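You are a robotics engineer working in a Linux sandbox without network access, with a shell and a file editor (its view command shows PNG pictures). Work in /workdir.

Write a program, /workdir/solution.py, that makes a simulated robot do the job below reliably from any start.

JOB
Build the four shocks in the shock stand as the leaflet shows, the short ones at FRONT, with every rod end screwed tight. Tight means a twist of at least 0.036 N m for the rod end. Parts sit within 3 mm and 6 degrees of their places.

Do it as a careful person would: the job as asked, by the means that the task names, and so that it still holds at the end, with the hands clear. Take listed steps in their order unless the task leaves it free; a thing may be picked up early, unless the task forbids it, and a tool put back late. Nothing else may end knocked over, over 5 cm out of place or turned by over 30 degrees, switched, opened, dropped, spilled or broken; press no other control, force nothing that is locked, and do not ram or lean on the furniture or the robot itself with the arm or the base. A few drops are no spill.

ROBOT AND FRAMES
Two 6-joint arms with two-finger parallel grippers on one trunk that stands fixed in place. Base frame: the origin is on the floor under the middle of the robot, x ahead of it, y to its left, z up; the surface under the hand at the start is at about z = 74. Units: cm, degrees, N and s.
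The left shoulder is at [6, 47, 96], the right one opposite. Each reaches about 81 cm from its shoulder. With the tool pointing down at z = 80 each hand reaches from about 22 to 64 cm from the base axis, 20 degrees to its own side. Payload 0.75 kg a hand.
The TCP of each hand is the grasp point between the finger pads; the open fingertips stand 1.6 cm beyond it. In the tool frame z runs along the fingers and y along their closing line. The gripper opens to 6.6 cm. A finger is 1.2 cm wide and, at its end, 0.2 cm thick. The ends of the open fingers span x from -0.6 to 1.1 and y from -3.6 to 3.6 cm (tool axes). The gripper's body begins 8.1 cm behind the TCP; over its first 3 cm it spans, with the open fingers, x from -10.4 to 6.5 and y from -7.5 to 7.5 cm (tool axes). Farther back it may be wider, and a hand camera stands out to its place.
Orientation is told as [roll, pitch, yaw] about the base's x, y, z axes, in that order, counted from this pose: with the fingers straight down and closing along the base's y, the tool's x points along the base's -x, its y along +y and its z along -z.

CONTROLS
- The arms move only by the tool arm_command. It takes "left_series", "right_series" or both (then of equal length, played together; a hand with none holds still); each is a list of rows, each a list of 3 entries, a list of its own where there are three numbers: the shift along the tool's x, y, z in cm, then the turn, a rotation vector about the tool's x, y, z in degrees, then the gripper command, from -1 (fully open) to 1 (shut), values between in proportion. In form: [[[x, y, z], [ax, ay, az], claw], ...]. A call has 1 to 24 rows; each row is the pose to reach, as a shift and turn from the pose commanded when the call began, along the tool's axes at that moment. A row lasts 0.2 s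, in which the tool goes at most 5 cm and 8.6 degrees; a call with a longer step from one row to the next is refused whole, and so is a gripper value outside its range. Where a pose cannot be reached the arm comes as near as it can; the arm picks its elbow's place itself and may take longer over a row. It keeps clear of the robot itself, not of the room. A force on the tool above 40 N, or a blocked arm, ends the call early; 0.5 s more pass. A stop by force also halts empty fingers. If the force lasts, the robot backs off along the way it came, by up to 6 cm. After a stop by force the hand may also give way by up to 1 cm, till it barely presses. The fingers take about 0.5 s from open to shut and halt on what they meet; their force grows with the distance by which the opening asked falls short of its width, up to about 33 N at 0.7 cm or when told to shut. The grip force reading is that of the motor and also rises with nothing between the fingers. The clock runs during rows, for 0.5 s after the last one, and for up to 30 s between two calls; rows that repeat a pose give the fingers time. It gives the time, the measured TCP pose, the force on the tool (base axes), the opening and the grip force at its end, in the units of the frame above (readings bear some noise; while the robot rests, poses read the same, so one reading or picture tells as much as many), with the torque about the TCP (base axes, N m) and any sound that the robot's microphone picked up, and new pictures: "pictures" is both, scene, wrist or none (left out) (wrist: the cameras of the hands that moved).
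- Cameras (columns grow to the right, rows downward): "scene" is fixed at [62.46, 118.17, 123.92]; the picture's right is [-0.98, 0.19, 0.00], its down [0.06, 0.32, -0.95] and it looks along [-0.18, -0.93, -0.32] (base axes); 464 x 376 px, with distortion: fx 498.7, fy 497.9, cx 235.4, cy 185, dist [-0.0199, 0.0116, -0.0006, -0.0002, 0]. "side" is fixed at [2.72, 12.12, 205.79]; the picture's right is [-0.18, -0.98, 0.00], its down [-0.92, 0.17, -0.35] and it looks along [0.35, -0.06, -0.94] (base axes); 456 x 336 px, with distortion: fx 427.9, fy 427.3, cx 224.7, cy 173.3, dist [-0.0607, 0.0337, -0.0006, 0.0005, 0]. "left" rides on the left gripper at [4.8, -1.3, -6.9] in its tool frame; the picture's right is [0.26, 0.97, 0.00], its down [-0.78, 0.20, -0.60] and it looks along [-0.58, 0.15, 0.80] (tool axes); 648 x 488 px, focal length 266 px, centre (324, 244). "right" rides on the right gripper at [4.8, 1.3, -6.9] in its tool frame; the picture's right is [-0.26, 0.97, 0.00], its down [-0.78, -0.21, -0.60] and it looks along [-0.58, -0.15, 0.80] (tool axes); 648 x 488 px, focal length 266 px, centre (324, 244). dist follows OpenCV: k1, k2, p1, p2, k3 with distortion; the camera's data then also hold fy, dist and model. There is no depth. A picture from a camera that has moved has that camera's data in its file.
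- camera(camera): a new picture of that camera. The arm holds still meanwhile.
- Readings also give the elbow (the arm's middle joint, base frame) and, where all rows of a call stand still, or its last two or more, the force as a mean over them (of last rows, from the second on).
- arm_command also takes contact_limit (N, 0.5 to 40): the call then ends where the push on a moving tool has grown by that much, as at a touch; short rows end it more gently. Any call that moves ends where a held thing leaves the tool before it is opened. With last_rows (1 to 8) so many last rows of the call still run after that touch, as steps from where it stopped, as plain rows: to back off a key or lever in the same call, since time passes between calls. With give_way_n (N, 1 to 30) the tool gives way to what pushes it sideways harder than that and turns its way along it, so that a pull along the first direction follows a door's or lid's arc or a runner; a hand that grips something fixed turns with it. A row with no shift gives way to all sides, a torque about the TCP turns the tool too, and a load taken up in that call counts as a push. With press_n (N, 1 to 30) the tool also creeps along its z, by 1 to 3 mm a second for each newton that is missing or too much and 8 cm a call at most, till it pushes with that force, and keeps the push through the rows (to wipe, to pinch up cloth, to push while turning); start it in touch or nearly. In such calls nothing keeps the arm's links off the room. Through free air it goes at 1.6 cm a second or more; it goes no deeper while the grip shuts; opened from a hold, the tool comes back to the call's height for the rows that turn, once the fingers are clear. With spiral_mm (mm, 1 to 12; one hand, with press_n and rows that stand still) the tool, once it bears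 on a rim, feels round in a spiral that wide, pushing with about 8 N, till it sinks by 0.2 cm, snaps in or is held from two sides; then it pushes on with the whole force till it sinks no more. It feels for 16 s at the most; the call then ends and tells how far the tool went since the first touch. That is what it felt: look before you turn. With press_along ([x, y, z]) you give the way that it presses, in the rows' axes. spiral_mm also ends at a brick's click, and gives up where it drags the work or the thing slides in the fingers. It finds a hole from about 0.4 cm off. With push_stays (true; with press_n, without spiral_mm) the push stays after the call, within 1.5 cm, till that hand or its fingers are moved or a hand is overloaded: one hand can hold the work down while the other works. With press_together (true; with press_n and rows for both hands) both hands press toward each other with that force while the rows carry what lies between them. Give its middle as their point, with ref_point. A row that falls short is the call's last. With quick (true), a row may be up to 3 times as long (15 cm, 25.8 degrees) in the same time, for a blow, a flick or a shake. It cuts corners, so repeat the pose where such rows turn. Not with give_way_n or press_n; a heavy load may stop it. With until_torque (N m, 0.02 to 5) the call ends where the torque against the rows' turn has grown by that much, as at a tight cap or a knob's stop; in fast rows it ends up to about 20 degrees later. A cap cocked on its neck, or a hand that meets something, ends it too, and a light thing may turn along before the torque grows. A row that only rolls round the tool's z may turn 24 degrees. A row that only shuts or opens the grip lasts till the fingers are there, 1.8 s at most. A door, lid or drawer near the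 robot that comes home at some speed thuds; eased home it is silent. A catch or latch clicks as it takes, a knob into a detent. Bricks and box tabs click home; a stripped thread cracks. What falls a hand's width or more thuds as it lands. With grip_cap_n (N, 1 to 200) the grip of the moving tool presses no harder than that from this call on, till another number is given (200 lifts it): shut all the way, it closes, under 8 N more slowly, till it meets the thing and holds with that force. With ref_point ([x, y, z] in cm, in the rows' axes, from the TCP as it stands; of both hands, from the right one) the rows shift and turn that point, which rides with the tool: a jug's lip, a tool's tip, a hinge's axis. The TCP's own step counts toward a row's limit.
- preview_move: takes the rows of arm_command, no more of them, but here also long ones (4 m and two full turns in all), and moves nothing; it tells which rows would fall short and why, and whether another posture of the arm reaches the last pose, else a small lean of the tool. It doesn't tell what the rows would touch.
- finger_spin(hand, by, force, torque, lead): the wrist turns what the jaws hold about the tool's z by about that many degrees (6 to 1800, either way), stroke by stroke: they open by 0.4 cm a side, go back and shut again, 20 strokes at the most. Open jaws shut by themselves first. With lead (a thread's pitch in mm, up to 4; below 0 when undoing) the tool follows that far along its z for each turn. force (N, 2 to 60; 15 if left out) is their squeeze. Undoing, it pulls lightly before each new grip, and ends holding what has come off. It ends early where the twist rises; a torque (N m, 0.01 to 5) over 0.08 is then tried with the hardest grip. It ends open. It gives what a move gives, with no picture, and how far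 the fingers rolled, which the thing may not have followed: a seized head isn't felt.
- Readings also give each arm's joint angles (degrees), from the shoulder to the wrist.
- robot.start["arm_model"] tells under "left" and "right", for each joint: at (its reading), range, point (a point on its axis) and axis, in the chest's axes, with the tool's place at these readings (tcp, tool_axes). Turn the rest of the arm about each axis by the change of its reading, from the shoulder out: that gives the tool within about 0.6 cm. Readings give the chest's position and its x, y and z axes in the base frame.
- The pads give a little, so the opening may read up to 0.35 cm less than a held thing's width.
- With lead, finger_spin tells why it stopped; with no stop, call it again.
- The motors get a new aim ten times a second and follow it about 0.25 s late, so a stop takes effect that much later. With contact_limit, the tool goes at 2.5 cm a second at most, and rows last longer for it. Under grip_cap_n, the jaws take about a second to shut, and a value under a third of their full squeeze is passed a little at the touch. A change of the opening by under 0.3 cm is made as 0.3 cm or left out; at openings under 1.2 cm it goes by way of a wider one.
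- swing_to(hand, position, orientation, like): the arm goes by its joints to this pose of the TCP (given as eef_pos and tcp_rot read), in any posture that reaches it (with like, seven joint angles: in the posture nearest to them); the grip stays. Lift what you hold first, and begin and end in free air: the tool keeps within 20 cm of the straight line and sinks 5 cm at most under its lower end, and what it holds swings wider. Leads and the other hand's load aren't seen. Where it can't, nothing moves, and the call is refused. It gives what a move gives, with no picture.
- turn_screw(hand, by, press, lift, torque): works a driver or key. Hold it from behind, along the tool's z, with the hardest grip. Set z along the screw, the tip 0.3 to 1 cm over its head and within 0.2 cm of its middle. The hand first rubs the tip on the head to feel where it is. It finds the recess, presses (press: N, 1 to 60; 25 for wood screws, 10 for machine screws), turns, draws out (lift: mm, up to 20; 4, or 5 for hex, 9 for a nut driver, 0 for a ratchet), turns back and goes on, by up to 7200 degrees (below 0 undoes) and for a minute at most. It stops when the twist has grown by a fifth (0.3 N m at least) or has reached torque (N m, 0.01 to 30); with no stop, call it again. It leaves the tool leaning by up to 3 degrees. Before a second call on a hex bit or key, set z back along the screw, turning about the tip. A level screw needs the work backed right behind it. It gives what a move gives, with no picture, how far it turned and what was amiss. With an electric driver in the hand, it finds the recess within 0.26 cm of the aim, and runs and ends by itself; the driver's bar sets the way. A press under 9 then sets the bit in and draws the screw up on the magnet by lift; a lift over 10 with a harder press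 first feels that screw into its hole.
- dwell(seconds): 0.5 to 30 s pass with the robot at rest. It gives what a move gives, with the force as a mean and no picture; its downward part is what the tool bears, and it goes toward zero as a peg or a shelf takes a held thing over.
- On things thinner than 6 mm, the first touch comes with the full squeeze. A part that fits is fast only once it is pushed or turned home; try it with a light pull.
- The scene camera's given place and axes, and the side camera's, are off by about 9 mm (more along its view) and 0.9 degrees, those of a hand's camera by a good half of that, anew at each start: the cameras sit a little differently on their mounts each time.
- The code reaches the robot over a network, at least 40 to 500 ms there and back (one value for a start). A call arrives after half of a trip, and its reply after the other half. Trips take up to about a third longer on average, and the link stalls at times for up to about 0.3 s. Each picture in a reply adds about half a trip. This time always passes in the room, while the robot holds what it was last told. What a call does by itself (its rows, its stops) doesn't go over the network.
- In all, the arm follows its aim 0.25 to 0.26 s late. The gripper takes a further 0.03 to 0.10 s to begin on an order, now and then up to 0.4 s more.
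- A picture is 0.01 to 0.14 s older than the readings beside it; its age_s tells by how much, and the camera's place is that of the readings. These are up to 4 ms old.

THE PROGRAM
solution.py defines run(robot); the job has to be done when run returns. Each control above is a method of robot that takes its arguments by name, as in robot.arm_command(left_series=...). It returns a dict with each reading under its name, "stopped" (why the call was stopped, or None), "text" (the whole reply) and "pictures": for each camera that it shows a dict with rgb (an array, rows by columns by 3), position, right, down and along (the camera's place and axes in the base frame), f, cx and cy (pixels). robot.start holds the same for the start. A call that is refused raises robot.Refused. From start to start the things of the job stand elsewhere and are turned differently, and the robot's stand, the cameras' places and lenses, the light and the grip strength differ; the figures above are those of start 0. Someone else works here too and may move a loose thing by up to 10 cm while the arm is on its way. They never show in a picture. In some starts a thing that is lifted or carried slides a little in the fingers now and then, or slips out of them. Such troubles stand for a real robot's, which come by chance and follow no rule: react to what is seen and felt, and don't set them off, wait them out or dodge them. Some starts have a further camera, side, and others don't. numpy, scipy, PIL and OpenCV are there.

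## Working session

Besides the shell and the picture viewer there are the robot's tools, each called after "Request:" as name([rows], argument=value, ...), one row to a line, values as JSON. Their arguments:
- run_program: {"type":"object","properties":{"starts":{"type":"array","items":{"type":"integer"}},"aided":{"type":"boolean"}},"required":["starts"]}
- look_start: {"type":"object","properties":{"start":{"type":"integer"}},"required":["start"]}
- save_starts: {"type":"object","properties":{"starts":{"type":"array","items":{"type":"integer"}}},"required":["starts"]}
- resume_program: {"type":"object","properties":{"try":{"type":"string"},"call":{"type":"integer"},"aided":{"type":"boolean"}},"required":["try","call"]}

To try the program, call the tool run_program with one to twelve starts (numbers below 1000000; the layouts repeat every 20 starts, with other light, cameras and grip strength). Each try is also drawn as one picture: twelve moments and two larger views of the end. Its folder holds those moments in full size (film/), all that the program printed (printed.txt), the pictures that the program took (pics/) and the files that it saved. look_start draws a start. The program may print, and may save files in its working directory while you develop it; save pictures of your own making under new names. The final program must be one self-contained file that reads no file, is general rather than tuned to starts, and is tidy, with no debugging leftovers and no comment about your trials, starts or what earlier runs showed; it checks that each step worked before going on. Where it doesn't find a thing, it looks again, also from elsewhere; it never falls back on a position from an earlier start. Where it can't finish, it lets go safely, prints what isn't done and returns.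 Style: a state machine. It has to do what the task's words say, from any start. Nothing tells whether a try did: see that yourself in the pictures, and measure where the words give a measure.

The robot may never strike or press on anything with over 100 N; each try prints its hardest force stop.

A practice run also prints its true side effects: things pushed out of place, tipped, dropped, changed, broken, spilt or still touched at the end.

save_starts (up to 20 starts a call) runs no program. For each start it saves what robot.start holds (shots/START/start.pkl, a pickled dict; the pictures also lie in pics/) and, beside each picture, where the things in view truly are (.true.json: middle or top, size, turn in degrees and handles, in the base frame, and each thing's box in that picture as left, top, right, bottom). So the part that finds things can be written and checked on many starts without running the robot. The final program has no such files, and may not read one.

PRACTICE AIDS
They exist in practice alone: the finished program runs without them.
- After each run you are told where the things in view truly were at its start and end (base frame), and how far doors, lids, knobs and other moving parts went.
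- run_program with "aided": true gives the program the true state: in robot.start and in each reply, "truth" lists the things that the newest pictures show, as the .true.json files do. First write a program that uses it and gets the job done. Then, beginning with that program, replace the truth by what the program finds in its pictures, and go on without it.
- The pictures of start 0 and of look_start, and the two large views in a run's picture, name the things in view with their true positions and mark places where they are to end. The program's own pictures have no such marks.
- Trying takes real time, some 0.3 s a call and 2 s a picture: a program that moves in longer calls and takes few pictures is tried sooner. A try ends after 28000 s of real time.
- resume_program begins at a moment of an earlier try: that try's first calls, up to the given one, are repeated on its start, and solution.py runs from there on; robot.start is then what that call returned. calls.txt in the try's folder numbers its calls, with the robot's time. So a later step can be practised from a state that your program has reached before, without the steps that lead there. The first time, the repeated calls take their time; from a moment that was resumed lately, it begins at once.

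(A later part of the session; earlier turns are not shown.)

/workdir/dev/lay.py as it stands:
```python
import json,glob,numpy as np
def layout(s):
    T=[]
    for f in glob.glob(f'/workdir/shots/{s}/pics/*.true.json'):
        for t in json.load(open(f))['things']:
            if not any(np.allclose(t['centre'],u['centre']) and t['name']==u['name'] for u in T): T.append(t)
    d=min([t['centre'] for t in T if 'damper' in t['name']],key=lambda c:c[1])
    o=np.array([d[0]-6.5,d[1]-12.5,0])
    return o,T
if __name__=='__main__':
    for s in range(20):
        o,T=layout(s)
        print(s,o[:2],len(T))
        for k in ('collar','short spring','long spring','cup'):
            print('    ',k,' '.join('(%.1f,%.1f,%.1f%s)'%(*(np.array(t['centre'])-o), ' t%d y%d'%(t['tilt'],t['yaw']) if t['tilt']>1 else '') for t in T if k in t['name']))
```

```bash
cd /workdir && cat src/60_plan.py
```

```text
# ---------------------------------------------------------------------------------------------------------------------
# Planning: grips, ways to a seat, paths, and where the other hand watches from
# ---------------------------------------------------------------------------------------------------------------------

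DAMPER_FOOT, COLLAR_FOOT, SPRING_FOOT = 76.0, 78.3, 79.1
LEAST_ROOM = 0.3
SWING_OPENING = 2.4
ANY_SPIN = range(0, 360, 15)
NO_WAY = 100.0


class Seat:
    """Where a part is to stand upright. The heights are those of its foot: seated, the lowest and highest at which it
    may be let go, where the fit begins to guide it, and clear of everything. Yaws, if given, are the only ones."""

    def __init__(self, kind, xy, seated, lowest, highest, entry, clear, yaws=None, name=None):
        self.kind, self.xy, self.yaws, self.name = kind, np.array(xy), yaws, name
        self.seated, self.entry, self.clear = seated, entry, clear
        self.levels = np.linspace(lowest, highest, int((highest - lowest) / 0.6) + 2) if highest > lowest else [lowest]

    def at(self, z, yaw=0.0):
        return Pose(np.r_[self.xy, z], rot_z(yaw))


def leaflet_steps():
    """The seats of the stand, step by step: dampers, collars, springs, cups, rod ends."""
    columns = []
    for n, y in enumerate(SOCKET_Y):
        damper, spring = (SHORT_DAMPER, SHORT_SPRING) if y > 0 else (LONG_DAMPER, LONG_SPRING)
        shoulder, tip = DAMPER_FOOT + damper.bulk[2][1], DAMPER_FOOT + damper.height
        cup = SPRING_FOOT + spring.height - CUP.bulk[0][1]
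        heights = ((damper, DAMPER_FOOT, DAMPER_FOOT, DAMPER_FOOT, BLOCK[1, 2], RING_Z + 1.3, (-90, 90)),
                   (COLLAR, COLLAR_FOOT, COLLAR_FOOT + 0.3, shoulder - 1.1, shoulder, tip + 1.2, None),
                   (spring, SPRING_FOOT, SPRING_FOOT + 0.3, shoulder - 1.1, shoulder, tip + 1.2, None),
                   (CUP, cup, cup + 0.5, cup + 0.5, tip, tip + 1.2, None),
                   (ROD_END, tip - 0.7, tip - 0.35, tip - 0.35, tip, tip + 1.2, None))
        columns.append([Seat(kind, (0.0, y), *rest, "the %s of shock %d" % (kind.name, n + 1)) for kind, *rest in heights])
    return [list(step) for step in zip(*columns)]


class Grip:
    """The tool's pose in a part's frame. The pads' lowest corner is at the height tip, and the part's axis passes
    through the middle of as much of the pads as lies within rise above that, but at most past behind their ends."""

    def __init__(self, lean, tip, rise, width, spins=ANY_SPIN, cost=0.0, past=1.1):
        R = tool_axes(0, lean)
        pad = PAD @ R.T
        section = pad[pad[:, 2] <= pad[:, 2].min() + rise, 0]
        middle = max((section.min() + section.max()) / 2, pad[:, 0].max() - past)
        self.tool = Pose([-middle, 0, tip - pad[:, 2].min()], R)
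        self.width, self.spins = width, spins
        self.cost = cost + abs(lean - 10) / 30 + 0.5 * (lean < 0)


@lru_cache(None)
def grips(kind):
    if kind in DAMPERS:
        holds = [(kind.height - 2.0, 1.1, 0.38), (kind.height - 1.3, 0.8, 0.38, ANY_SPIN, 1.5, 0.9)]
    elif kind in SPRINGS:
        holds = [(kind.height - 2.5, 1.2, 2.56), (kind.height - 1.8, 0.9, 2.56, ANY_SPIN, 0.8)]
    elif kind is ROD_END:
        holds = [(1.25, 0.75, 0.62, (0, 180)), (1.3, 0.6, 1.2, (90, 270), 3.0, 0.45)]
    else:
        holds = [(0.15, 0.35, 2.9) if kind is COLLAR else (0.2, 0.45, 2.7)]
    return sorted((Grip(lean, *hold) for hold in holds for lean in range(-60, 61, 5)), key=lambda grip: grip.cost)


def backed_off(pose):
    """From here a hand sees what it is about to take, or has just let go."""
    return pose.shifted(4.0 * UP - 3.5 * pose.R[:, 2])


def heading_of(pose):
    return bearing(pose.R[:, 1]) - 90.0


class Route:
    """One part's way to a seat: the hand, its grip, and its pose and opening for taking the part."""

    def __init__(self, part, seat, cost=NO_WAY, hand=None, grip=None, pose=None, opening=None):
        self.cost, self.hand, self.part, self.seat = cost, hand, part, seat
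        self.grip, self.pose, self.opening = grip, pose, opening


class Planner:
    """Plans for the world as it is when the planner is made."""

    def __init__(self, world, hands):
        self.world, self.hands = world, hands
        self.picks, self.places = {}, {}

    @lru_cache(32)
    def obstacles(self, *but):
        return self.world.cover(*but) + self.world.leaflet

    @staticmethod
    def room(hand, pose, opening, obstacles, floor=0.25, loaded=False):
        """How near a gripper comes to the obstacles; it may come nearer to the floor by the given amount."""
        points = hand.gripper.points(opening)
        if loaded and hand.load:
            points = np.vstack([points, hand.held.out_of(hand.load.kind.solids.points)])
        points = pose.out_of(points)
        return min(obstacles.gap(points), hand.gripper.solids(opening).gap(pose.into(obstacles.points)),
                   FLOOR.gap(points) + floor)

    @staticmethod
    def strain(hand, *poses):
        """A cost of reaching the poses."""
        slack = 8.0
        for pose in poses:
            slack = min(slack, hand.slack(pose))
            if slack < 0:
                return NO_WAY
        return (8 - slack) / 4 + abs(wrap(heading_of(poses[0]) - hand.azimuth(poses[0].p))) / 60

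    def pick(self, hand, part, grip, heading=None):
        """The best pose and opening for a grip on a part, with their cost. A heading, if given, is preferred."""
        R = part.pose.R
        if grip.spins is ANY_SPIN:
            level = bearing((R.T @ UP)[:2]) if part.tilt() > 5 else -bearing(R[:, 0])
            R = R @ rot_z(level)
        options = []
        for spin in grip.spins:
            pose = Pose(part.pose.p, R @ rot_z(spin)) @ grip.tool
            if abs(pose.R[2, 1]) < 0.17 and pose.R[2, 2] < -0.45:
                off = 0.0 if heading is None else abs(wrap(heading_of(pose) - heading)) / 15
                options.append((self.strain(hand, pose, backed_off(pose)) + off + 3 * abs(pose.R[2, 1]), pose))
        best = NO_WAY, None, None
        for cost, pose in sorted(options, key=lambda option: option[0]):
            for extra, spare in ((0.0, 1.6), (1.0, 1.0)):
                if cost + extra >= best[0]:
                    break
                opening, obstacles = round(grip.width + spare, 1), self.obstacles(part)
                room = self.room(hand, pose, opening, obstacles, floor=0.25)
                if room > LEAST_ROOM and self.room(hand, backed_off(pose), opening, obstacles) > 2 * LEAST_ROOM \
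                        and hand.gripper.body.gap(pose.into(part.solids().points)) > 2 * LEAST_ROOM:
                    tight = max(0.0, 1.0 - self.room(hand, pose, opening, obstacles, floor=1.0))
                    best = min(best, (cost + extra + 3 * tight, pose, opening), key=lambda option: option[0])
        return best

    def place(self, hand, part, held, width, seat, yaws=None):
        """The best yaw and level at which to let a held part go, with their cost."""
        tool, opening, obstacles = held.inverse(), round(width + 1.0, 1), self.obstacles(part)
        ahead = hand.azimuth(np.r_[seat.xy, 0]) - heading_of(tool)
        options = [(self.strain(hand, seat.at(seat.clear, yaw) @ tool, seat.at(seat.levels[0], yaw) @ tool), yaw)
                   for yaw in yaws or ahead + np.array(ANY_SPIN)]
        best = NO_WAY, None, None
        for cost, yaw in sorted(options):
            for level in seat.levels:
                fall = cost + 0.4 * (level - seat.levels[0])
                if fall >= best[0]:
                    break
                pose = seat.at(level, yaw) @ tool
                if self.room(hand, pose, opening, obstacles) > LEAST_ROOM:
                    tight = max(0.0, 0.9 - self.room(hand, pose, opening, obstacles, floor=1.0))
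                    best = min(best, (fall + 3 * tight, yaw, level), key=lambda option: option[0])
        return best

    def _place_cost(self, hand, part, grip, seat):
        held = grip.tool.inverse()
        if not seat.yaws:
            return self.place(hand, part, held, grip.width, seat)[0]
        # How a damper's eye is turned shows only after it is lifted, so the hand needs leeway to turn it.
        ahead = hand.azimuth(np.r_[seat.xy, 0])
        costs = [self.place(hand, part, held, grip.width, seat, [ahead + off])[0] for off in (0, -25, 25)]
        return costs[0] + min(4.0, max(costs) - costs[0])

    def route(self, part, seat, hands=None):
        """The cheapest way to take a part and put it on a seat with one grip."""
        best = Route(part, seat)
        for grip, hand in product(grips(part.kind), hands or self.hands):
            if grip.cost >= best.cost:
                break
            if (hand, grip, seat) not in self.places:
                self.places[hand, grip, seat] = self._place_cost(hand, part, grip, seat)
            cost = grip.cost + self.places[hand, grip, seat]
            if cost < best.cost:
                heading = round(hand.azimuth(np.r_[seat.xy, 0]), -1) if seat.yaws else None
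                if (hand, grip, part, heading) not in self.picks:
                    self.picks[hand, grip, part, heading] = self.pick(hand, part, grip, heading)
                more, pose, opening = self.picks[hand, grip, part, heading]
                if cost + more < best.cost:
                    best = Route(part, seat, cost + more, hand, grip, pose, opening)
        return best

    def rests(self, part):
        """Free places where a part can be stood for a while: the rack for a damper, else the board."""
        kind, others = part.kind, self.world.cover(part)
        if kind in DAMPERS:
            top = RACK[1, 2]
            return [Seat(kind, hole[:2], hole[2], hole[2], hole[2], top, top + 1.5) for hole in RACK_HOLES
                    if others.gap((hole + 4 * UP)[None]) > 0.5]
        z = BOARD[1, 2]
        return [Seat(kind, (x, y), z, z + 0.03, z + 0.03, z + 0.3, z + 2.5) for x in (-8.2, -13.0, 7.0, 0.0)
                for y in np.arange(-24.0, 25.0, 4.0) if others.gap(np.array([[x, y, z + 0.5]])) > 3.2]

    def supposing(self, part, seat):
        """A planner for when the part stands on the seat, and the part as it is there."""
        world, moved = copy(self.world), Part(part.kind, seat.at(seat.seated, heading_of(part.pose)))
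        world.loose, world.mounted = [other for other in world.loose if other is not part], world.mounted + [moved]
        return Planner(world, self.hands), moved

    def relay(self, part, seat):
        """The first leg of the cheapest way to a seat by way of a rest, or None."""
        ways = []
        for rest in sorted(self.rests(part), key=lambda rest: norm(rest.xy - seat.xy) + norm(rest.xy - part.pose.p[:2])):
            first = self.route(part, rest)
            if first.hand:
                planner, moved = self.supposing(part, rest)
                second = planner.route(moved, seat)
                ways += [(first.cost + second.cost, first)] if second.hand else []
            if len(ways) == 4:
                break
        return min(ways, key=lambda way: way[0])[1] if ways else None

    def _pairs(self, seats):
        """The routes that together fill the seats best, the easiest first. Some may lack a hand."""
        parts = [part for part in self.world.loose if part.kind in [seat.kind for seat in seats]]
        routes = {(part, seat): self.route(part, seat) for part in parts for seat in seats if part.kind is seat.kind}
        costs = np.array([[min(routes[part, seat].cost, 20 + norm(part.pose.p[:2] - seat.xy) / 10) + part.doubt()
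                           if (part, seat) in routes else NO_WAY for seat in seats] for part in parts])
        pairs = sorted(zip(*linear_sum_assignment(costs.reshape(-1, len(seats)))), key=lambda pair: costs[pair])
        return [routes[parts[i], seats[j]] for i, j in pairs if costs[i, j] < NO_WAY]

    def _in_good_order(self, seats):
        """A standing damper may bar the way to the next socket. Returns how few seats need stay empty, and the first
        route toward that."""
        best = len(seats), None
        for route in self._pairs(seats) if seats else []:
            if route.hand and best[0]:
                rest = [seat for seat in seats if seat is not route.seat]
                empty = self.supposing(route.part, route.seat)[0]._in_good_order(rest)[0]
                best = (empty, route) if empty < best[0] else best
        return best

    def next_route(self, seats):
        """What to do next toward filling the seats, or None."""
        route = self._in_good_order(seats)[1] if seats[0].kind in DAMPERS else None
        for pair in [] if route else self._pairs(seats):
            route = route or (pair if pair.hand else self.relay(pair.part, pair.seat))
        return route

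    def path(self, hand, goal, other):
        """Joint angles that take a hand to a pose over all that stands in the way, or None."""
        start, obstacles = hand.pose(), self.obstacles(hand.load) + other
        opening = round(max(hand.opening, (1 - hand.claw) * FULL_OPENING / 2), 1)
        ends = [(end, self.room(hand, end, opening, obstacles, 0.0, True)) for end in (start, goal)]

        def surplus(q):
            pose = hand.calibration.tool(q)
            need = min([2.0] + [room - 0.15 + 0.3 * norm(pose.minus(end) * [1, 1, 0, 0.15, 0.15, 0.15]) for end, room in ends])
            return self.room(hand, pose, opening, obstacles, 0.0, True) - need

        best, most = None, -0.8
        for height in (0, 83, 86, 89, 92, 95, 99, 104, 110):
            if 0 < height < min(start.p[2], goal.p[2]):
                continue
            up, down = self._raised(hand, start, height), self._raised(hand, goal, height)
            legs = [[hand.calibration.joints(pose) for pose in line]
                    for line in ([up] if up is start else start.line_to(up, 2.2), [down] + down.line_to(goal, 2.2))]
            if any(q is None for q in legs[0] + legs[1]):
                continue
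            rise, fall = legs[0] + legs[0][-1:] if up is not start else [], legs[1] if down is not goal else []
            path = rise + hand.joint_path(legs[0][-1], legs[1][0]) + fall
            least = min(surplus(q) for a, b in zip([hand.q] + path, path) for q in ((a + b) / 2, b))
            if least >= 0:
                return path
            if least > most:
                best, most = path, least
        return best

    @staticmethod
    def _raised(hand, pose, height):
        """The pose lifted to a height, and drawn in toward the shoulder as far as reach demands."""
        if pose.p[2] >= height - 0.5:
            return pose
        inward = -rot_z(hand.azimuth(pose.p))[:, 0]
        lifted = [pose.shifted((height - pose.p[2]) * UP + k * inward) for k in range(12)]
        return next((up for up in lifted if hand.slack(up) > -3), pose)

    def watch(self, hand, worker, low):
        """A pose from which a hand sees the foot of the worker's load from the side, and stays clear of the worker
        down to the pose low. Its present pose will do if it is nearly as good. None if there is none."""
        pose, part = worker.pose(), worker.load
        points = (pose @ worker.held).out_of(part.kind.points[part.kind.points[:, 2] < 1.4])
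        target, body = points.mean(0), worker.gripper.solids(round(worker.opening + 1.0, 1))
        busy, obstacles = body.placed(pose) + body.placed(low), self.obstacles(part)
        own_ray, wanted = target - worker.calibration.camera(worker.q).p, 18 if part.kind in DAMPERS else 33
        options = [(-0.8, hand.pose())]
        for distance, off, rise in product((16, 19, 22, 26, 31, 36), (0, -15, 15, -30, 30, -50, 50), (-8, 0, 12)):
            R = tool_axes(hand.azimuth(target) + off, 75 - wanted - rise)
            options.append((abs(off) / 60, hand.looking(target, R, distance, 135)))
        ranked = []
        for cost, option in options:
            camera = option @ hand.calibration.lens()
            ray, (x, y, z) = target - camera.p, camera.into(target)
            if z > 10 and abs(x / z) < 0.6 and -0.7 < y / z < -0.25 and hand.slack(option) > -1:
                hidden = (body.placed(pose) + obstacles).hide(points, camera.p, 0.1).any(0).mean()
                ranked.append((cost + norm(ray) / 6 + abs(between(ray, -UP) - 90 + wanted) / 10 + 4 * hidden
                               + max(0.0, abs(between(ray, own_ray) - 90) - 25) / 8, option))
        for _, option in sorted(ranked, key=lambda option: option[0]):
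            if self.room(hand, option, FULL_OPENING, obstacles, 0.0) > 1.5 \
                    and self.room(hand, option, FULL_OPENING, busy, 50.0) > 3.0:
                return option
        return None

    def strokes(self, part, seat):
        """The hand, grip and range of headings (from, to) with which to screw a rod end down, or None."""
        best, cheapest, obstacles = None, NO_WAY, self.obstacles(part)
        for hand, lean in product(self.hands, range(0, 56, 5)):
            grip, ahead = Grip(lean, 1.3, 0.7, 0.62), hand.azimuth(part.pose.p)

            def free(off):
                pose = seat.at(seat.levels[0], ahead + off) @ grip.tool
                return hand.slack(pose.shifted(2 * UP)) > 0 and self.room(hand, pose, SWING_OPENING, obstacles) > 0.5

            ends = [next((off - way * 5 for off in range(0, way * 101, way * 5) if not free(off)), way * 100)
                    for way in (1, -1)]
            span = ends[0] - ends[1]
            stroke = 180 if span >= 180 else 90 if span >= 90 else span
            cost = lean / 20 + 270 / max(stroke, 1) + 2 * (stroke < 90)
            if span >= 70 and cost < cheapest:
                middle = ahead + (ends[0] + ends[1]) / 2
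                best, cheapest = (hand, grip, middle + stroke / 2, middle - stroke / 2), cost
        return best
```

```bash
cd /workdir && cat dev/log.py dev/off.py dev/x6.py dev/t_plan.py dev/t_find.py
```

```text
# ---- development harness ----
import pickle, traceback, time, sys, os, io
np.set_printoptions(precision=2, suppress=True, linewidth=220)
FILES = {}
class Proxy:
    def __init__(s, robot):
        s._r = robot; s.start = robot.start; s.Refused = robot.Refused; s.n = 0; s.truth = robot.start.get('truth'); s.keep = []
        s.f = open('log.pkl', 'wb'); s.txt = open('log.txt', 'w'); s.t = robot.start.get('t', 0); s._put('start', {}, robot.start)
    def _put(s, name, kw, rep):
        if isinstance(rep, dict):
            s.t = rep.get('t', s.t); s.truth = rep.get('truth') or s.truth
            for c, p in (rep.get('pictures') or {}).items():
                if c in ('left', 'right'):
                    os.makedirs('p', exist_ok=True); f = 'p/%04d_%s.png' % (s.n, c); cv2.imwrite(f, p['rgb'][:, :, ::-1], [cv2.IMWRITE_PNG_COMPRESSION, 1])
                    FILES[id(p['rgb'])] = f; s.keep.append(p['rgb'])
            rep = dict(rep); rep['pictures'] = {c: {k: v for k, v in p.items() if k != 'rgb'} for c, p in (rep.get('pictures') or {}).items()}
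        pickle.dump((s.n, name, kw, rep), s.f); s.f.flush()
    def __getattr__(s, name):
        f = getattr(s._r, name)
        def call(**kw):
            s.n += 1
            try: rep = f(**kw)
            except s.Refused as e:
                s._put(name, kw, str(e)); say('REFUSED', name, e); raise
            s._put(name, kw, rep)
            if rep.get('stopped'): say('stopped:', rep['stopped'])
            return rep
        return call
BOT = None
def say(*a):
    if BOT: print('[%d %.0f]' % (BOT.n, BOT.t), *a, file=BOT.txt, flush=True)
    else: print(*a)
class _P(pickle.Pickler):
    def persistent_id(s, o):
        if o is BOT: return 'robot'
        if isinstance(o, np.ndarray):
            if id(o) in FILES: return 'file:' + FILES[id(o)]
            if o.dtype == bool and o.shape == (488, 648): return ('mask', cv2.imencode('.png', o.astype(np.uint8))[1].tobytes())
        if type(o).__name__ == 'Kind': return 'kind:' + o.name
    def reducer_override(s, o):
        if isinstance(o, type) and globals().get(o.__name__) is o and o.__module__ == Proxy.__module__: return (eval, ('CLASS:' + o.__name__,))
        return NotImplemented
class _U(pickle.Unpickler):
    def persistent_load(s, i):
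        if i == 'robot': return BOT
        if i[0] == 'mask': return cv2.imdecode(np.frombuffer(i[1], np.uint8), 0) > 0
        if i.startswith('kind:'): return [k for k in KINDS if k.name == i[5:]][0]
        f = os.path.join(s.folder, i[5:]); im = cv2.imread(f)[:, :, ::-1].copy(); FILES[id(im)] = f; KEEP.append(im); return im
    def find_class(s, m, n):
        if n == 'eval': return lambda t: globals()[t[6:]]
        return super().find_class(m, n)
KEEP = []
def checkpoint(obj, name):
    os.makedirs('ck', exist_ok=True)
    with open('ck/%04d_%s.pkl' % (BOT.n, name), 'wb') as f: _P(f).dump((BOT.n, obj))
def restore(path):
    u = _U(open(path, 'rb')); u.folder = os.path.dirname(os.path.dirname(os.path.abspath(path))); n, obj = u.load()
    if BOT: BOT.n = n
    return obj
def run(robot):
    global BOT
    BOT = Proxy(robot); t0 = time.time()
    try: experiment(BOT)
    except Exception:
        say(traceback.format_exc()); print(traceback.format_exc()[-600:])
    say('end; real %.0f s, cpu %.0f s' % (time.time() - t0, time.process_time()))
import sys,glob,pickle,time,os; sys.path.insert(0,'/workdir/dev')
from rd import readlog
exec(''.join(open(f).read() for f in sorted(glob.glob('/workdir/src/[0-9]*.py'))))
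np.set_printoptions(precision=2,suppress=True,linewidth=200)
class Rb: pass
def start_of(s):
    rb=Rb(); rb.start=pickle.load(open(f'/workdir/shots/{s%20}/start.pkl','rb')); return rb
def loadviews(d):
    out=[]; f=open(d+'/views.pkl','rb')
    while True:
        try: out.append(pickle.load(f))
        except EOFError: return out
def img(d,n,side): return cv2.imread('%s/p/%04d_%s.png'%(d,n,side))[:,:,::-1].copy()
def proj(cam,P):
    X=cam.into(P); return X[...,:2]/np.maximum(X[...,2:],.3)*265.9+[323.5,243.5]
class Zoom:
    def __init__(s,im,box,k,gamma=.6):
        s.b,s.k=np.array(box),k
        z=cv2.resize(im[box[1]:box[3],box[0]:box[2]].astype(np.uint8),None,fx=k,fy=k,interpolation=cv2.INTER_CUBIC); s.im=np.ascontiguousarray((255*(z/255.)**gamma).astype(np.uint8))
    def xy(s,uv): return np.rint(np.clip(((np.asarray(uv)+.5-s.b[:2])*s.k-.5)*8,-1e6,1e6)).astype(np.int32)
    def dots(s,uv,c=(0,255,0),r=1):
        for p in s.xy(uv).reshape(-1,2): cv2.circle(s.im,tuple(map(int,p)),int(r*8),c,-1,cv2.LINE_AA,3)
    def hull(s,uv,c=(0,255,0)): cv2.polylines(s.im,[cv2.convexHull(s.xy(uv))],True,c,1,cv2.LINE_AA,3)
    def line(s,uv,c=(0,255,0),closed=False): cv2.polylines(s.im,[s.xy(uv)],closed,c,1,cv2.LINE_AA,3)
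    def text(s,t): cv2.putText(s.im,t,(3,12),0,.42,(255,255,0),1,cv2.LINE_AA)
def sheet(ims,cols,out='/workdir/v/m.png'):
    ims=[getattr(i,'im',i) for i in ims]; h=max(i.shape[0] for i in ims); w=max(i.shape[1] for i in ims)
    W=np.zeros((h*((len(ims)+cols-1)//cols),w*cols,3),np.uint8)
    for k,i in enumerate(ims): W[k//cols*h:k//cols*h+i.shape[0],k%cols*w:k%cols*w+i.shape[1]]=i
    cv2.imwrite(out,W[:,:,::-1])
exec(open('/workdir/dev/log.py').read())
from lay import layout
def ck(d,name=''):
    return restore(sorted(glob.glob(f'/workdir/runs/{d}/ck/*{name}*'))[-1])
def draw(view,part,cover,half=45,k=3,reach=2):
    c=view.project(part.middle()); c=np.clip(np.rint(c).astype(int),half,view.size-half)
    z=Zoom(np.clip(view.rgb*view.gain,0,255),(c[0]-half,c[1]-half,c[0]+half,c[1]+half),k,.8)
    local,n,pc=part.outline(view); z.dots(view.project(part.pose.out_of(local)),(255,0,255),.7)
    local,uv,n,sought,seen=part._match(view,cover,reach)
    if len(uv): z.dots(uv,(0,255,0),.9)
    z.text('%.2f %.2f'%part.agreement(view,cover)); return z
def truth_part(s,name,i):
    o,T=layout(s%20); t=[t for t in T if name in t['name']][i]; kind=[k for k in KINDS if k.name in t['name']][0]
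    R=rot_z(t['yaw']+(90 if t['tilt']>80 else 0))@rot_y(t['tilt']); return Part(kind,Pose(np.array(t['centre'])-o-R@kind.middle,R))
def look_pose(h, target, R, dist, pixel=(324, 110)):
    lens = h.calibration.lens(); d = unit(lens.R @ np.array([(pixel[0] - 324) / 266, (pixel[1] - 244) / 266, 1]))
    return Pose(np.asarray(target) - R @ (lens.p + d * dist), R)
def experiment(robot):
    L, R = Hand(robot, 'left'), Hand(robot, 'right'); views = []
    cover = Solids([prism(75, 84, 1.3) + np.r_[p[:2], 0] for p in RACK_HOLES])
    def go(h, q): h.regain_aim(); h.follow_joints(h.joint_path(h.q, q)); say('go', h.side, h.q - q, h.bias, h.drag)
    def view(h, pic=None):
        v = View(h, pic or robot.camera(camera=h.side)['pictures'][h.side]); e = v.camera
        v.locate(cover); say('view', h.side, v.located, v.quality, v.camera.minus(e)); views.append(v); return v
    go(L, PARKED)
    pic = robot.start['pictures']['right']
    for T in ([45, -10, 76], [45, 10, 76], [45, -30, 76], None):
        o = View(R, pic).rough_stand(); say('rough', o)
        if o:
            R.calibration.guess_bench(*o)
            if view(R, pic).located: break
            R.calibration.guess_bench(np.zeros(2), 0)
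        go(R, R.joints(look_pose(R, T, tool_axes(R.azimuth(T) - 20, 15), 36))); pic = robot.camera(camera='right')['pictures']['right']
    for h in (R, L):
        if h is L:
            b = R.calibration._base(R.calibration.x).inverse(); L.calibration.guess_bench(b.p[:2], bearing(b.R[:, 0]))
        w = 1 if h is L else -1
        for x, y, lean, head, roll, dist in [(-2, 0, 10, 0, 0, 32), (-4, 8, 0, 0, 50, 30), (-2, 0, 35, -25, 0, 32), (-6, 4, 15, 0, -60, 29), (-2, 0, 30, 30, 20, 30), (-4, 12, 10, 0, 110, 28), (0, 22, 10, 0, 0, 32), (-2, 32, 5, 0, -30, 30)]:
            T = np.array([x, y * w, 76.]); a = h.azimuth(T)
            for more in range(0, 50, 4):
                Rm = tool_axes(a + head * w, lean + more) @ rot_z(roll * w); P = look_pose(h, T, Rm, dist)
                if P.p[2] < 95: P = look_pose(h, T, Rm, dist + (95 - P.p[2]) * 1.3)
                if h.slack(P) > 0: break
            else: say('skip'); continue
            go(h, h.joints(P)); view(h)
        say(h.side, 'x', h.calibration.x, '\n sd', np.sqrt(np.diag(h.calibration.cov)))
        if h is R: go(h, PARKED)
    checkpoint((L, R, views), 'survey')
    # fine positioning statistics
    rng = np.random.default_rng(1); h = L
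    T = np.array([0, 7.2, 92.])
    for lean in range(0, 60, 5):
        P = Pose(T, tool_axes(h.azimuth(T), lean))
        if h.slack(P) > 2: break
    go(h, h.joints(P)); pt = np.array([0, 0, 1.5])
    for k in range(3):
        G = P.shifted(rng.normal(size=3) * [2, 2, .5]); 
        if h.slack(G) < 0: G = P
        h.straight(G); out = [G.out_of(pt) - h.pose().out_of(pt)]
        for i in range(3): h.creep(G, pt); out.append(G.out_of(pt) - h.pose().out_of(pt))
        G = G.shifted([0, 0, -1.0]); h.creep(G, pt, rows=3); out.append(G.out_of(pt) - h.pose().out_of(pt))
        say('fine', lean, *out, G.minus(h.pose())[3:])
exec(open('/workdir/dev/off.py').read())
def truth_world(s):
    o,T=layout(s); W=World()
    for t in T:
        if 'damper' in t['name']: continue
        kind=[k for k in KINDS if k.name in t['name']][0]
        R=rot_z(t['yaw']+(90 if t['tilt']>80 else 0))@rot_y(t['tilt']) if t['tilt']>1 else np.eye(3)
        c=np.array(t['centre'])-o
        if t['tilt']<1: c[2]=(74.9 if c[2]-kind.height/2>74.5 else 74)+kind.height/2
        if t['tilt']>80: c[2]=75.28
        if 1<t['tilt']<80:
            R=min((rot_z(a)@rot_y(t['tilt']) for a in range(0,360,90)),key=lambda R:-FLOOR.gap((kind.points-kind.middle)@R.T+c)-(abs(c[0]+16)<1)*-R[0,2]-(c[1]>32)*R[1,2])
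        W.loose.append(Part(kind,Pose(c-R@kind.middle,R)))
    for k in range(4):
        W.loose.append(Part(DAMPERS[1-k%2],Pose(RACK_HOLES[k],rot_z(90))))
        c=np.array([-11.5,-14-4.5*k,74.9])
        while W.cover().gap(c[None]+UP*.5)<1.5: c[0]+=.5
        W.loose.append(Part(ROD_END,Pose(c,rot_z(90))))
    for p in W.loose: p.support=3
    W.leaflet=tent(Pose([17.2,0,74],np.eye(3)),-22,22)
    rb=start_of(s); H=[Hand(rb,'left'),Hand(rb,'right')]
    for h in H: h.calibration.guess_bench(o[:2],0); h.q=PARKED.copy()
    return W,H
def lean(p): return np.degrees(np.arctan2(-p.R[2,0],-p.R[2,2]))
if __name__=='__main__':
  for s in map(int,sys.argv[1:]):
    W,H=truth_world(s); print('layout',s,layout(s)[0]); 
    for seats in leaflet_steps():
        while seats:
            t0=time.time(); P=Planner(W,H); r=P.next_route(seats)
            if not r: print('   NO ROUTE',[x.name for x in seats],[p.middle() for p in W.loose if p.kind in [x.kind for x in seats]]); break
            h=r.hand; o=H[1-H.index(h)]; held=r.grip.tool.inverse(); c,yaw,level=P.place(h,r.part,held,r.grip.width,r.seat)
            t1=time.time(); low=r.seat.at(level,yaw)@r.grip.tool; h.q=h.joints(backed_off(r.pose)); h.load,h.held,h.opening=r.part,held,r.grip.width; h.want_opening(0)
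            hov=r.seat.at(r.seat.clear,yaw)@r.grip.tool; path=P.path(h,hov,Solids()); h.q=h.joints(hov)
            w=P.watch(o,h,low)
            ws='none' if w is None else 'same' if norm(w.p-o.pose().p)<.01 else '%.0f' %norm((w@o.calibration.lens()).p-(hov@held).p)
            if w: o.q=o.joints(w)
            msg='   %-5s %-12s %s -> %5.1f%s cost %.1f phi %3.0f pick(lean %3.0f hd %4.0f op %.1f) place(hd %4.0f fall %.1f) rows %s watch %s  %.1f+%.1fs'%(h.side,r.part.kind.name,r.part.middle()[:2].round(0),r.seat.xy[1],'' if r.seat.name else ' RELAY',r.cost,lean(r.grip.tool),lean(r.pose),wrap(heading_of(r.pose)-h.azimuth(r.pose.p)),r.opening,wrap(heading_of(low)-h.azimuth(low.p)),level-r.seat.seated,path and len(path),ws,t1-t0,time.time()-t1)
            h.load=None; h.opening=6.6; r.part.pose=r.seat.at(r.seat.seated,yaw)
            if r.seat.name: W.loose.remove(r.part); W.mounted.append(r.part); seats.remove(r.seat)
            if r.part.kind is ROD_END and r.seat.name:
                t0=time.time(); st=Planner(W,H).strokes(r.part,r.seat); msg+='  SCREW '+('NONE' if not st else '%s lean %.0f stroke %.0f %.1fs'%(st[0].side,lean(st[1].tool),st[2]-st[3],time.time()-t0))
            print(msg)
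exec(open('/workdir/dev/off.py').read())
def report(W,s,verbose=True):
    o,T=layout(s%20); used=set(); out=[]
    for t in T:
        if 'damper' in t['name']: continue
        c=np.array(t['centre'])-o
        m=[p for p in W.loose if p.kind.name in t['name'] and norm(p.middle()-c)<1.5]
        if not m: out.append('MISS %s %s t%d'%(t['name'],c,t['tilt'])); continue
        p=m[0]; used.add(id(p)); e=p.middle()-c; E.append(np.r_[KINDS.index(p.kind),e])
        if norm(e)>.25 or abs(p.tilt()-t['tilt'])>4: out.append('OFF %s %s e %s tilt %.0f/%.0f sup %.1f'%(t['name'],c,e,p.tilt(),t['tilt'],p.support))
    for p in W.loose:
        if id(p) not in used and p.kind not in DAMPERS and not (p.kind is ROD_END and p.tilt()<1 and abs(p.middle()[0]+11.5)<.1): out.append('extra %s %s t%.0f y%.0f sup %.1f'%(p.kind.name,p.middle(),p.tilt(),bearing(p.pose.R[:,0]),p.support))
    print(s); [print('    ',x) for x in out]
E=[]; ims=[]
if __name__=='__main__':
  for d in sorted(glob.glob('/workdir/runs/010_*')):
    s=int(d.split('start')[1])
    if len(sys.argv)>1 and str(s) not in sys.argv[1:]: continue
    L,R,views=ck(os.path.basename(d)); W=World(); t0=time.time()
    W.take_in_survey([v for v in views if v.located])
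    v=W.views[2]; z=Zoom(np.clip(v.rgb*v.gain,0,255),(0,0,648,488),.72,.8); c=W.leaflet.corners[0]; z.line(v.project(c[[0,1,3,2]]),closed=True); z.text(str(s)); ims.append(z)
    print([(p.kind.name[:2],round(p.support,1),round(p.tilt(),1)) for p in W.loose if p.kind in DAMPERS], c[:2,:2].ravel())
    print('%.1f s'%(time.time()-t0),end=' '); report(W,s)
  E=np.array(E); sheet(ims,4)
  for k in range(2,6): print(KINDS[k].name,E[E[:,0]==k,1:].mean(0),E[E[:,0]==k,1:].std(0))
```

View /workdir/start0/pics/000_right.png

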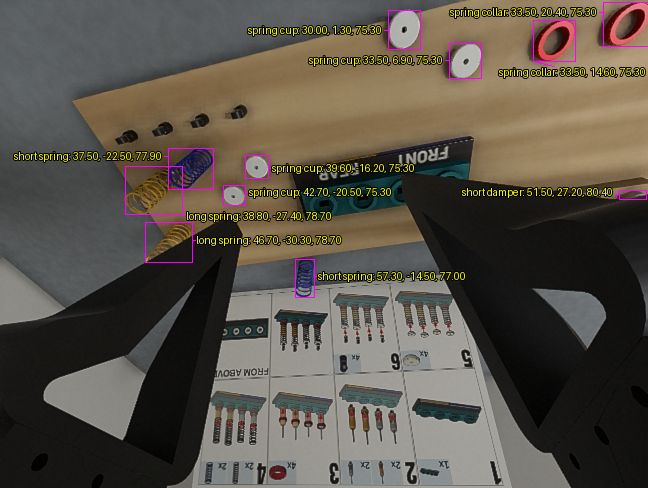

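```bash
cd /workdir && cat dev/xlib.py dev/x2.py dev/x3.py dev/x4.py dev/x5.py dev/lay.py; ls runs runs/010_start35 runs/010_start35/*| head -80
```

```text
class X:
    """experiment helper"""
    def __init__(s, robot):
        s.robot = robot; s.h = {k: Hand(robot, k) for k in ('left', 'right')}
        s.posts = [(np.array([6.5, 12.5 + 5.5 * k]), 1.4, 75, 84) for k in range(4)]
        s.truth = robot.start.get('truth')
    def view(s, h, pic=None, tag=''):
        v = View(h, pic or s.robot.camera(camera=h.side)['pictures'][h.side]); e = v.camera
        ok = v.locate(s.posts); d = v.camera.minus(e)
        say('view', tag, h.side, ok, getattr(v, 'fit', None), d)
        v.ok = ok; c = v.camera
        pickle.dump(dict(n=BOT.n, side=h.side, tag=tag, p=c.p, R=c.R, ok=ok, opening=h.opening, gain=h.gain, q=v.q, x=h.calibration.x, lens=(h.calibration.lens().p, h.calibration.lens().R)), open('views.pkl', 'ab'))
        return v
    def go(s, h, goal):
        q = h.joints(goal); h.regain_aim(); h.follow_joints(h.joint_path(h.q, q)); say('go', h.side, 'miss', h.pose().minus(goal), h.q - q)
    def park(s, h):
        h.follow_joints(h.joint_path(h.q, np.array([10., -5, 100, 0, 85, 0])))
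    def az(s, h, p): return bearing(np.asarray(p) - h.calibration.shoulder())
    def look_pose(s, h, target, R, dist, pixel=(324, 110)):
        lens = h.calibration.lens(); d = unit(lens.R @ np.array([(pixel[0] - 324) / 266, (pixel[1] - 244) / 266, 1]))
        return Pose(np.asarray(target) - R @ (lens.p + d * dist), R)
    def survey(s):
        L, R = s.h['left'], s.h['right']
        pic = s.robot.start['pictures']['right']
        o = View(R, pic).rough_stand(); say('rough', o); R.calibration.guess_bench(*o); s.view(R, pic)
        s.park(L)
        for h in (R, L):
            if h is L:
                b = R.calibration._base(R.calibration.x).inverse(); L.calibration.guess_bench(b.p[:2], bearing(b.R[:, 0]))
            w = 1 if h is L else -1
            for y, lean, head, roll, dist in [(0, 10, 0, 0, 32), (8, 0, 0, 50, 30), (0, 35, -25, 0, 32), (4, 15, 0, -60, 29), (0, 30, 30, 20, 30), (6, 10, 0, 110, 28), (20, 5, 0, 0, 32)]:
                T = np.array([-2., y * w, 76]); a = s.az(h, T)
                for more in range(0, 50, 4):
                    Rm = tool_axes(a + head * w, lean + more) @ rot_z(roll * w); P = s.look_pose(h, T, Rm, dist)
                    if P.p[2] < 95: P = s.look_pose(h, T, Rm, dist + (95 - P.p[2]) * 1.3)
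                    if h.slack(P) > 0: break
                else: say('skip'); continue
                s.go(h, P); s.view(h, tag='survey')
            say(h.side, 'x', h.calibration.x, '\n sd', np.sqrt(np.diag(h.calibration.cov)), '\n drag', h.drag, 'bias', h.bias)
            s.park(h)
    def bench(s, c):
        d = min([t['centre'] for t in s.truth if 'damper' in t['name']], key=lambda c: c[1])
        return np.array(c) - [d[0] - 6.5, d[1] - 12.5, 0]
    def tell(s, h, tag):
        r = h.reply; k = h.side
        say(tag, 'pose', h.pose().p, 'aim-q', h.linkage.forward(h.q - h.bias).minus(h.aim)[:3], 'F', r[k + '_contact_force'], 'T', r[k + '_torque'], 'open', r[k + '_opening'], r[k + '_finger_force'],
            {a: b for a, b in r.items() if not a.startswith(('left', 'right', 'chest')) and a not in ('text', 'pictures', 'truth', 't') and b})
    def see(s, h, tag, near=None):
        rep = s.robot.camera(camera=h.side); v = s.view(h, rep['pictures'][h.side], tag)
        for t in rep.get('truth') or []:
            c = s.bench(t['centre'])
            if near is not None and norm(c[:2] - near[:2]) < 3: say('     ', t['name'], c, t.get('size'), 'yaw', t.get('yaw'), 'tilt', t.get('tilt'), t.get('foot_top_z'), {k: w for k, w in t.items() if k not in 'name centre size yaw tilt foot_top_z box'})
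        return v
    def observe(s, h, target, dist=20, lean=60, head=0, roll=0):
        for more in range(0, 40, 3):
            P = s.look_pose(h, target, tool_axes(s.az(h, target) + head, lean + more) @ rot_z(roll), dist, (324, 150))
            if h.slack(P) > 0: break
        s.go(h, P.shifted([0, 0, 5]) if h.slack(P.shifted([0, 0, 5])) > 0 else P); h.straight(P)
    def over(s, h, P, z=96):
        """go to P by way of a safe height"""
        def high(Q):
            for back in range(0, 30, 2):
                H = Pose(np.r_[Q.p[:2] - unit((Q.p - h.calibration.shoulder())[:2]) * back, max(z, Q.p[2])], Q.R)
                if h.slack(H) > -3: return H
        h.regain_aim(); a, b = h.joints(high(h.pose())), h.joints(high(P))
        path = [h.joints(p) for p in h.pose().line_to(high(h.pose()), 2.5)] + h.joint_path(a, b) + [h.joints(p) for p in high(P).line_to(P, 2.0)]
        h.follow_joints(path)
    def pick(s, h, c, lean, head=0, opening=4.5, force=200, rise=4, hover=5):
        P = Pose(c, tool_axes(s.az(h, c) + head, lean)); h.claw = 1 - 2 * opening / 6.6
        say('slack', h.slack(P), h.slack(P.shifted([0, 0, hover])))
        s.over(h, P.shifted([0, 0, hover])); s.see(h, 'hover', c)
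        h.straight(P.shifted([0, 0, 0.5])); h.settle(P, sideways=0.1, upright=0.15, tries=3); s.tell(h, 'at part')
        h.set_opening(0, grip_cap_n=force); s.tell(h, 'shut'); G = h.pose()
        s.see(h, 'gripped', c); h.straight(G.shifted([0, 0, rise])); s.tell(h, 'lifted'); s.see(h, 'lifted', c)
        return G
def experiment(robot):
    x = restore('/workdir/runs/005_start3/ck_0032_survey.pkl'); R, L = x.h['right'], x.h['left']
    x.observe(L, np.array([6.5, 18, 80.]), dist=22, lean=35, head=20); x.see(L, 'rack')
    c = np.array([6.5, 18, 81.3]); G = x.pick(R, c, 33, hover=7, rise=4)
    x.see(L, 'watch', c)
    checkpoint(x, 'lifted')
    S = np.array([0, 2.4, 0]); P = Pose(np.r_[S[:2], G.p[2] + 0.8] + np.r_[(G.p - c)[:2], 0], G.R)
    R.straight(P.shifted([0, 0, 4])); x.see(R, 'over socket', S)
    x.observe(L, np.array([0, 2.4, 80.]), dist=20, lean=55, head=15); x.see(L, 'watch', S)
    R.settle(P.shifted([0, 0, 2.6])); x.see(L, 'watch', S); checkpoint(x, 'socket')
    for dz in (1.5, 0.5, -0.5):
        R.straight(P.shifted([0, 0, dz]), step=0.5, free=False); x.tell(R, 'down %s' % dz); x.see(L, 'watch', S)
    R.set_opening(4); x.see(L, 'released', S); x.see(R, 'released', S)
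    R.straight(R.pose().shifted([0, 0, 7])); x.see(R, 'up', S)
    checkpoint(x, 'damper')
def experiment(robot):
    x = restore('/workdir/runs/006_start3/ck_0071_damper.pkl'); R, L = x.h['right'], x.h['left']
    S = np.array([0, 2.42, 0]); x.posts.append((S, 1.6, 77, 89))
    x.observe(L, np.array([0, 2.4, 82.]), dist=24, lean=60, head=-25); x.see(L, 'watch', S)
    def place(G, c, zs, tag, first):
        off = G.p - c
        P = lambda z: Pose(np.r_[S[:2], z] + off, G.R)
        x.over(R, P(first), z=94); R.settle(P(first), tries=4); x.see(R, tag + ' over', S); x.see(L, 'watch', S)
        for z in zs:
            R.straight(P(z), step=0.5, free=False); x.tell(R, tag + ' down %s' % z); x.see(L, 'watch', S)
        x.see(R, tag + ' down', S)
        R.set_opening(4); x.see(L, 'released', S); R.straight(Pose(np.r_[R.pose().p[:2], 91], G.R)); x.see(R, 'up', S); checkpoint(x, tag)
    c = np.array([-11.5, 16.4, 75.3]); G = x.pick(R, c + [0, 0, 1.35], 0, force=15, rise=3)
    place(G, c, [84, 82.5, 81.5], 'collar', 87.5)
    c = np.array([-1.5, -16.5, 77.9]); G = x.pick(R, c + [0, 0, 1.35], 0, force=15, rise=3, hover=6)
    place(G, c, [87, 85, 83], 'spring', 90)
    c = np.array([-12.2, 7.0, 75.35]); G = x.pick(R, c + [0, 0, 1.35], 0, force=15, rise=3)
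    place(G, c, [86.6, 86, 85.3], 'cup', 87.5)
    c = np.array([-12.6, -15.6, 76.2])
    for head, lean, d in ((0, 10, 13), (-60, 40, 14), (50, 40, 14)):
        P = x.look_pose(R, c, tool_axes(x.az(R, c) + head, lean), d); say(P.p); x.over(R, P, z=90); x.see(R, 'rod end', c)
    x.over(R, Pose(c + [0, 0, 8], tool_axes(x.az(R, c), 0)), z=88)
    checkpoint(x, 'looked')
def experiment(robot):
    x = restore('/workdir/runs/007_start3/ck_0169_looked.pkl'); R, L = x.h['right'], x.h['left']
    S = np.array([0, 2.38, 0])
    R.bias[:] = [0, .3, 0, 0, 0, 0]; R.drag[:] = [.3, .8, .3, .2, .2, .3]; R.lose_aim(); R.regain_aim()
    c = np.array([-12.6, -15.6, 76.2]); G = x.pick(R, c + [0, 0, 1.7], 0, head=87 - x.az(R, c), opening=2.5, force=200, rise=3)
    off = np.r_[0, 0, G.p[2] - 74.9]; say('off', G.p - c)
    P = lambda z: Pose(np.r_[S[:2], z] + off + np.r_[(G.p - c)[0] * 0, (G.p - c)[1], 0], G.R)
    x.over(R, P(86.9), z=92); R.settle(P(86.7), tries=6); x.tell(R, 'over'); x.see(R, 'over', S); x.see(L, 'watch', S)
    checkpoint(x, 'over')
    for z in (86.2, 85.6):
        R.straight(P(z), step=0.3, free=False); x.tell(R, 'down %s' % z); x.see(L, 'watch', S)
    checkpoint(x, 'down')
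    for k in range(5):
        rep = robot.finger_spin(hand='right', by=900, force=15, torque=0.05, lead=0.7); R.take_reading(rep); x.tell(R, 'spin')
        say([l for l in rep['text'].split('\n') if not l.startswith(('left', 'chest'))]); x.see(L, 'watch', S)
        if k == 0: x.see(R, 'spun', S)
    checkpoint(x, 'spun')
def experiment(robot):
    x = restore('/workdir/runs/008_start3/ck_0194_down.pkl'); R, L = x.h['right'], x.h['left']
    S = np.array([0, 2.38, 0])
    def roll(a, n, claw, dz=0, **kw):
        rows = [[[0, 0, dz * (k + 1) / n], [0, 0, a * (k + 1) / n], claw] for k in range(n)]
        q0 = R.q[5]; R.take_reading(robot.arm_command(right_series=rows, **kw)); r = R.reply
        say('roll %.0f got %.1f' % (a, R.q[5] - q0), 'q6 %.1f' % R.q[5], R.pose().p, 'Tz', r['right_torque'][2], 'F', r['right_contact_force'], 'open', r['right_opening'], r['right_finger_force'], {a: b for a, b in r.items() if not a.startswith(('left', 'right', 'chest')) and a not in ('text', 'pictures', 'truth', 't') and b},
            [t['yaw'] for t in r['truth'] if 'damper' in t['name'] and t['centre'][0] < 46])
        return r['stopped']
    done = False
    for stroke in range(20):
        for k in range(2):
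            if roll(90, 6, 1, 0.0175, until_torque=0.12): done = True; break
        if done: break
        roll(0, 1, 0.4); roll(-180, 8, 0.4); roll(0, 1, 1)
        if stroke % 3 == 0: x.see(L, 'watch')
    x.see(L, 'watch'); checkpoint(x, 'seated')
    for k in range(25):
        roll(3, 1, 1)
    x.see(L, 'watch')
import json,glob,numpy as np
def layout(s):
    T=[]
    for f in glob.glob(f'/workdir/shots/{s}/pics/*.true.json'):
        for t in json.load(open(f))['things']:
            if not any(np.allclose(t['centre'],u['centre']) and t['name']==u['name'] for u in T): T.append(t)
    d=min([t['centre'] for t in T if 'damper' in t['name']],key=lambda c:c[1])
    o=np.array([d[0]-6.5,d[1]-12.5,0])
    return o,T
if __name__=='__main__':
    for s in range(20):
        o,T=layout(s)
        print(s,o[:2],len(T))
        for k in ('collar','short spring','long spring','cup'):
            print('    ',k,' '.join('(%.1f,%.1f,%.1f%s)'%(*(np.array(t['centre'])-o), ' t%d y%d'%(t['tilt'],t['yaw']) if t['tilt']>1 else '') for t in T if k in t['name']))
runs/010_start35/calls.txt
runs/010_start35/film.png
runs/010_start35/log.pkl
runs/010_start35/log.txt
runs/010_start35/printed.txt
runs/010_start35/solution.py

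runs:
002_start0
003_start0
003_start4
004_start0
004_start10
004_start12
004_start5
005_start0
005_start10
005_start3
006_start3
007_start3
008_start3
009_start3
010_start21
010_start22
010_start23
010_start24
010_start26
010_start29
010_start30
010_start34
010_start35
010_start37
010_start38
010_start39

runs/010_start35:
calls.txt
ck
film
film.png
log.pkl
log.txt
p
pics
printed.txt
solution.py

runs/010_start35/ck:
0040_survey.pkl

runs/010_start35/film:
00_0s.png
01_12s.png
02_21s.png
03_38s.png
04_53s.png
05_61s.png
06_72s.png
07_83s.png
08_99s.png
09_111s.png
10_118s.png
11_125s.png

runs/010_start35/p:
0000_left.png
0000_right.png
0005_right.png
0007_right.png
0009_right.png
0011_right.png
0013_right.png
0015_right.png
0018_right.png
0020_right.png
0022_right.png
0025_left.png
0027_left.png
0029_left.png
0031_left.png
```

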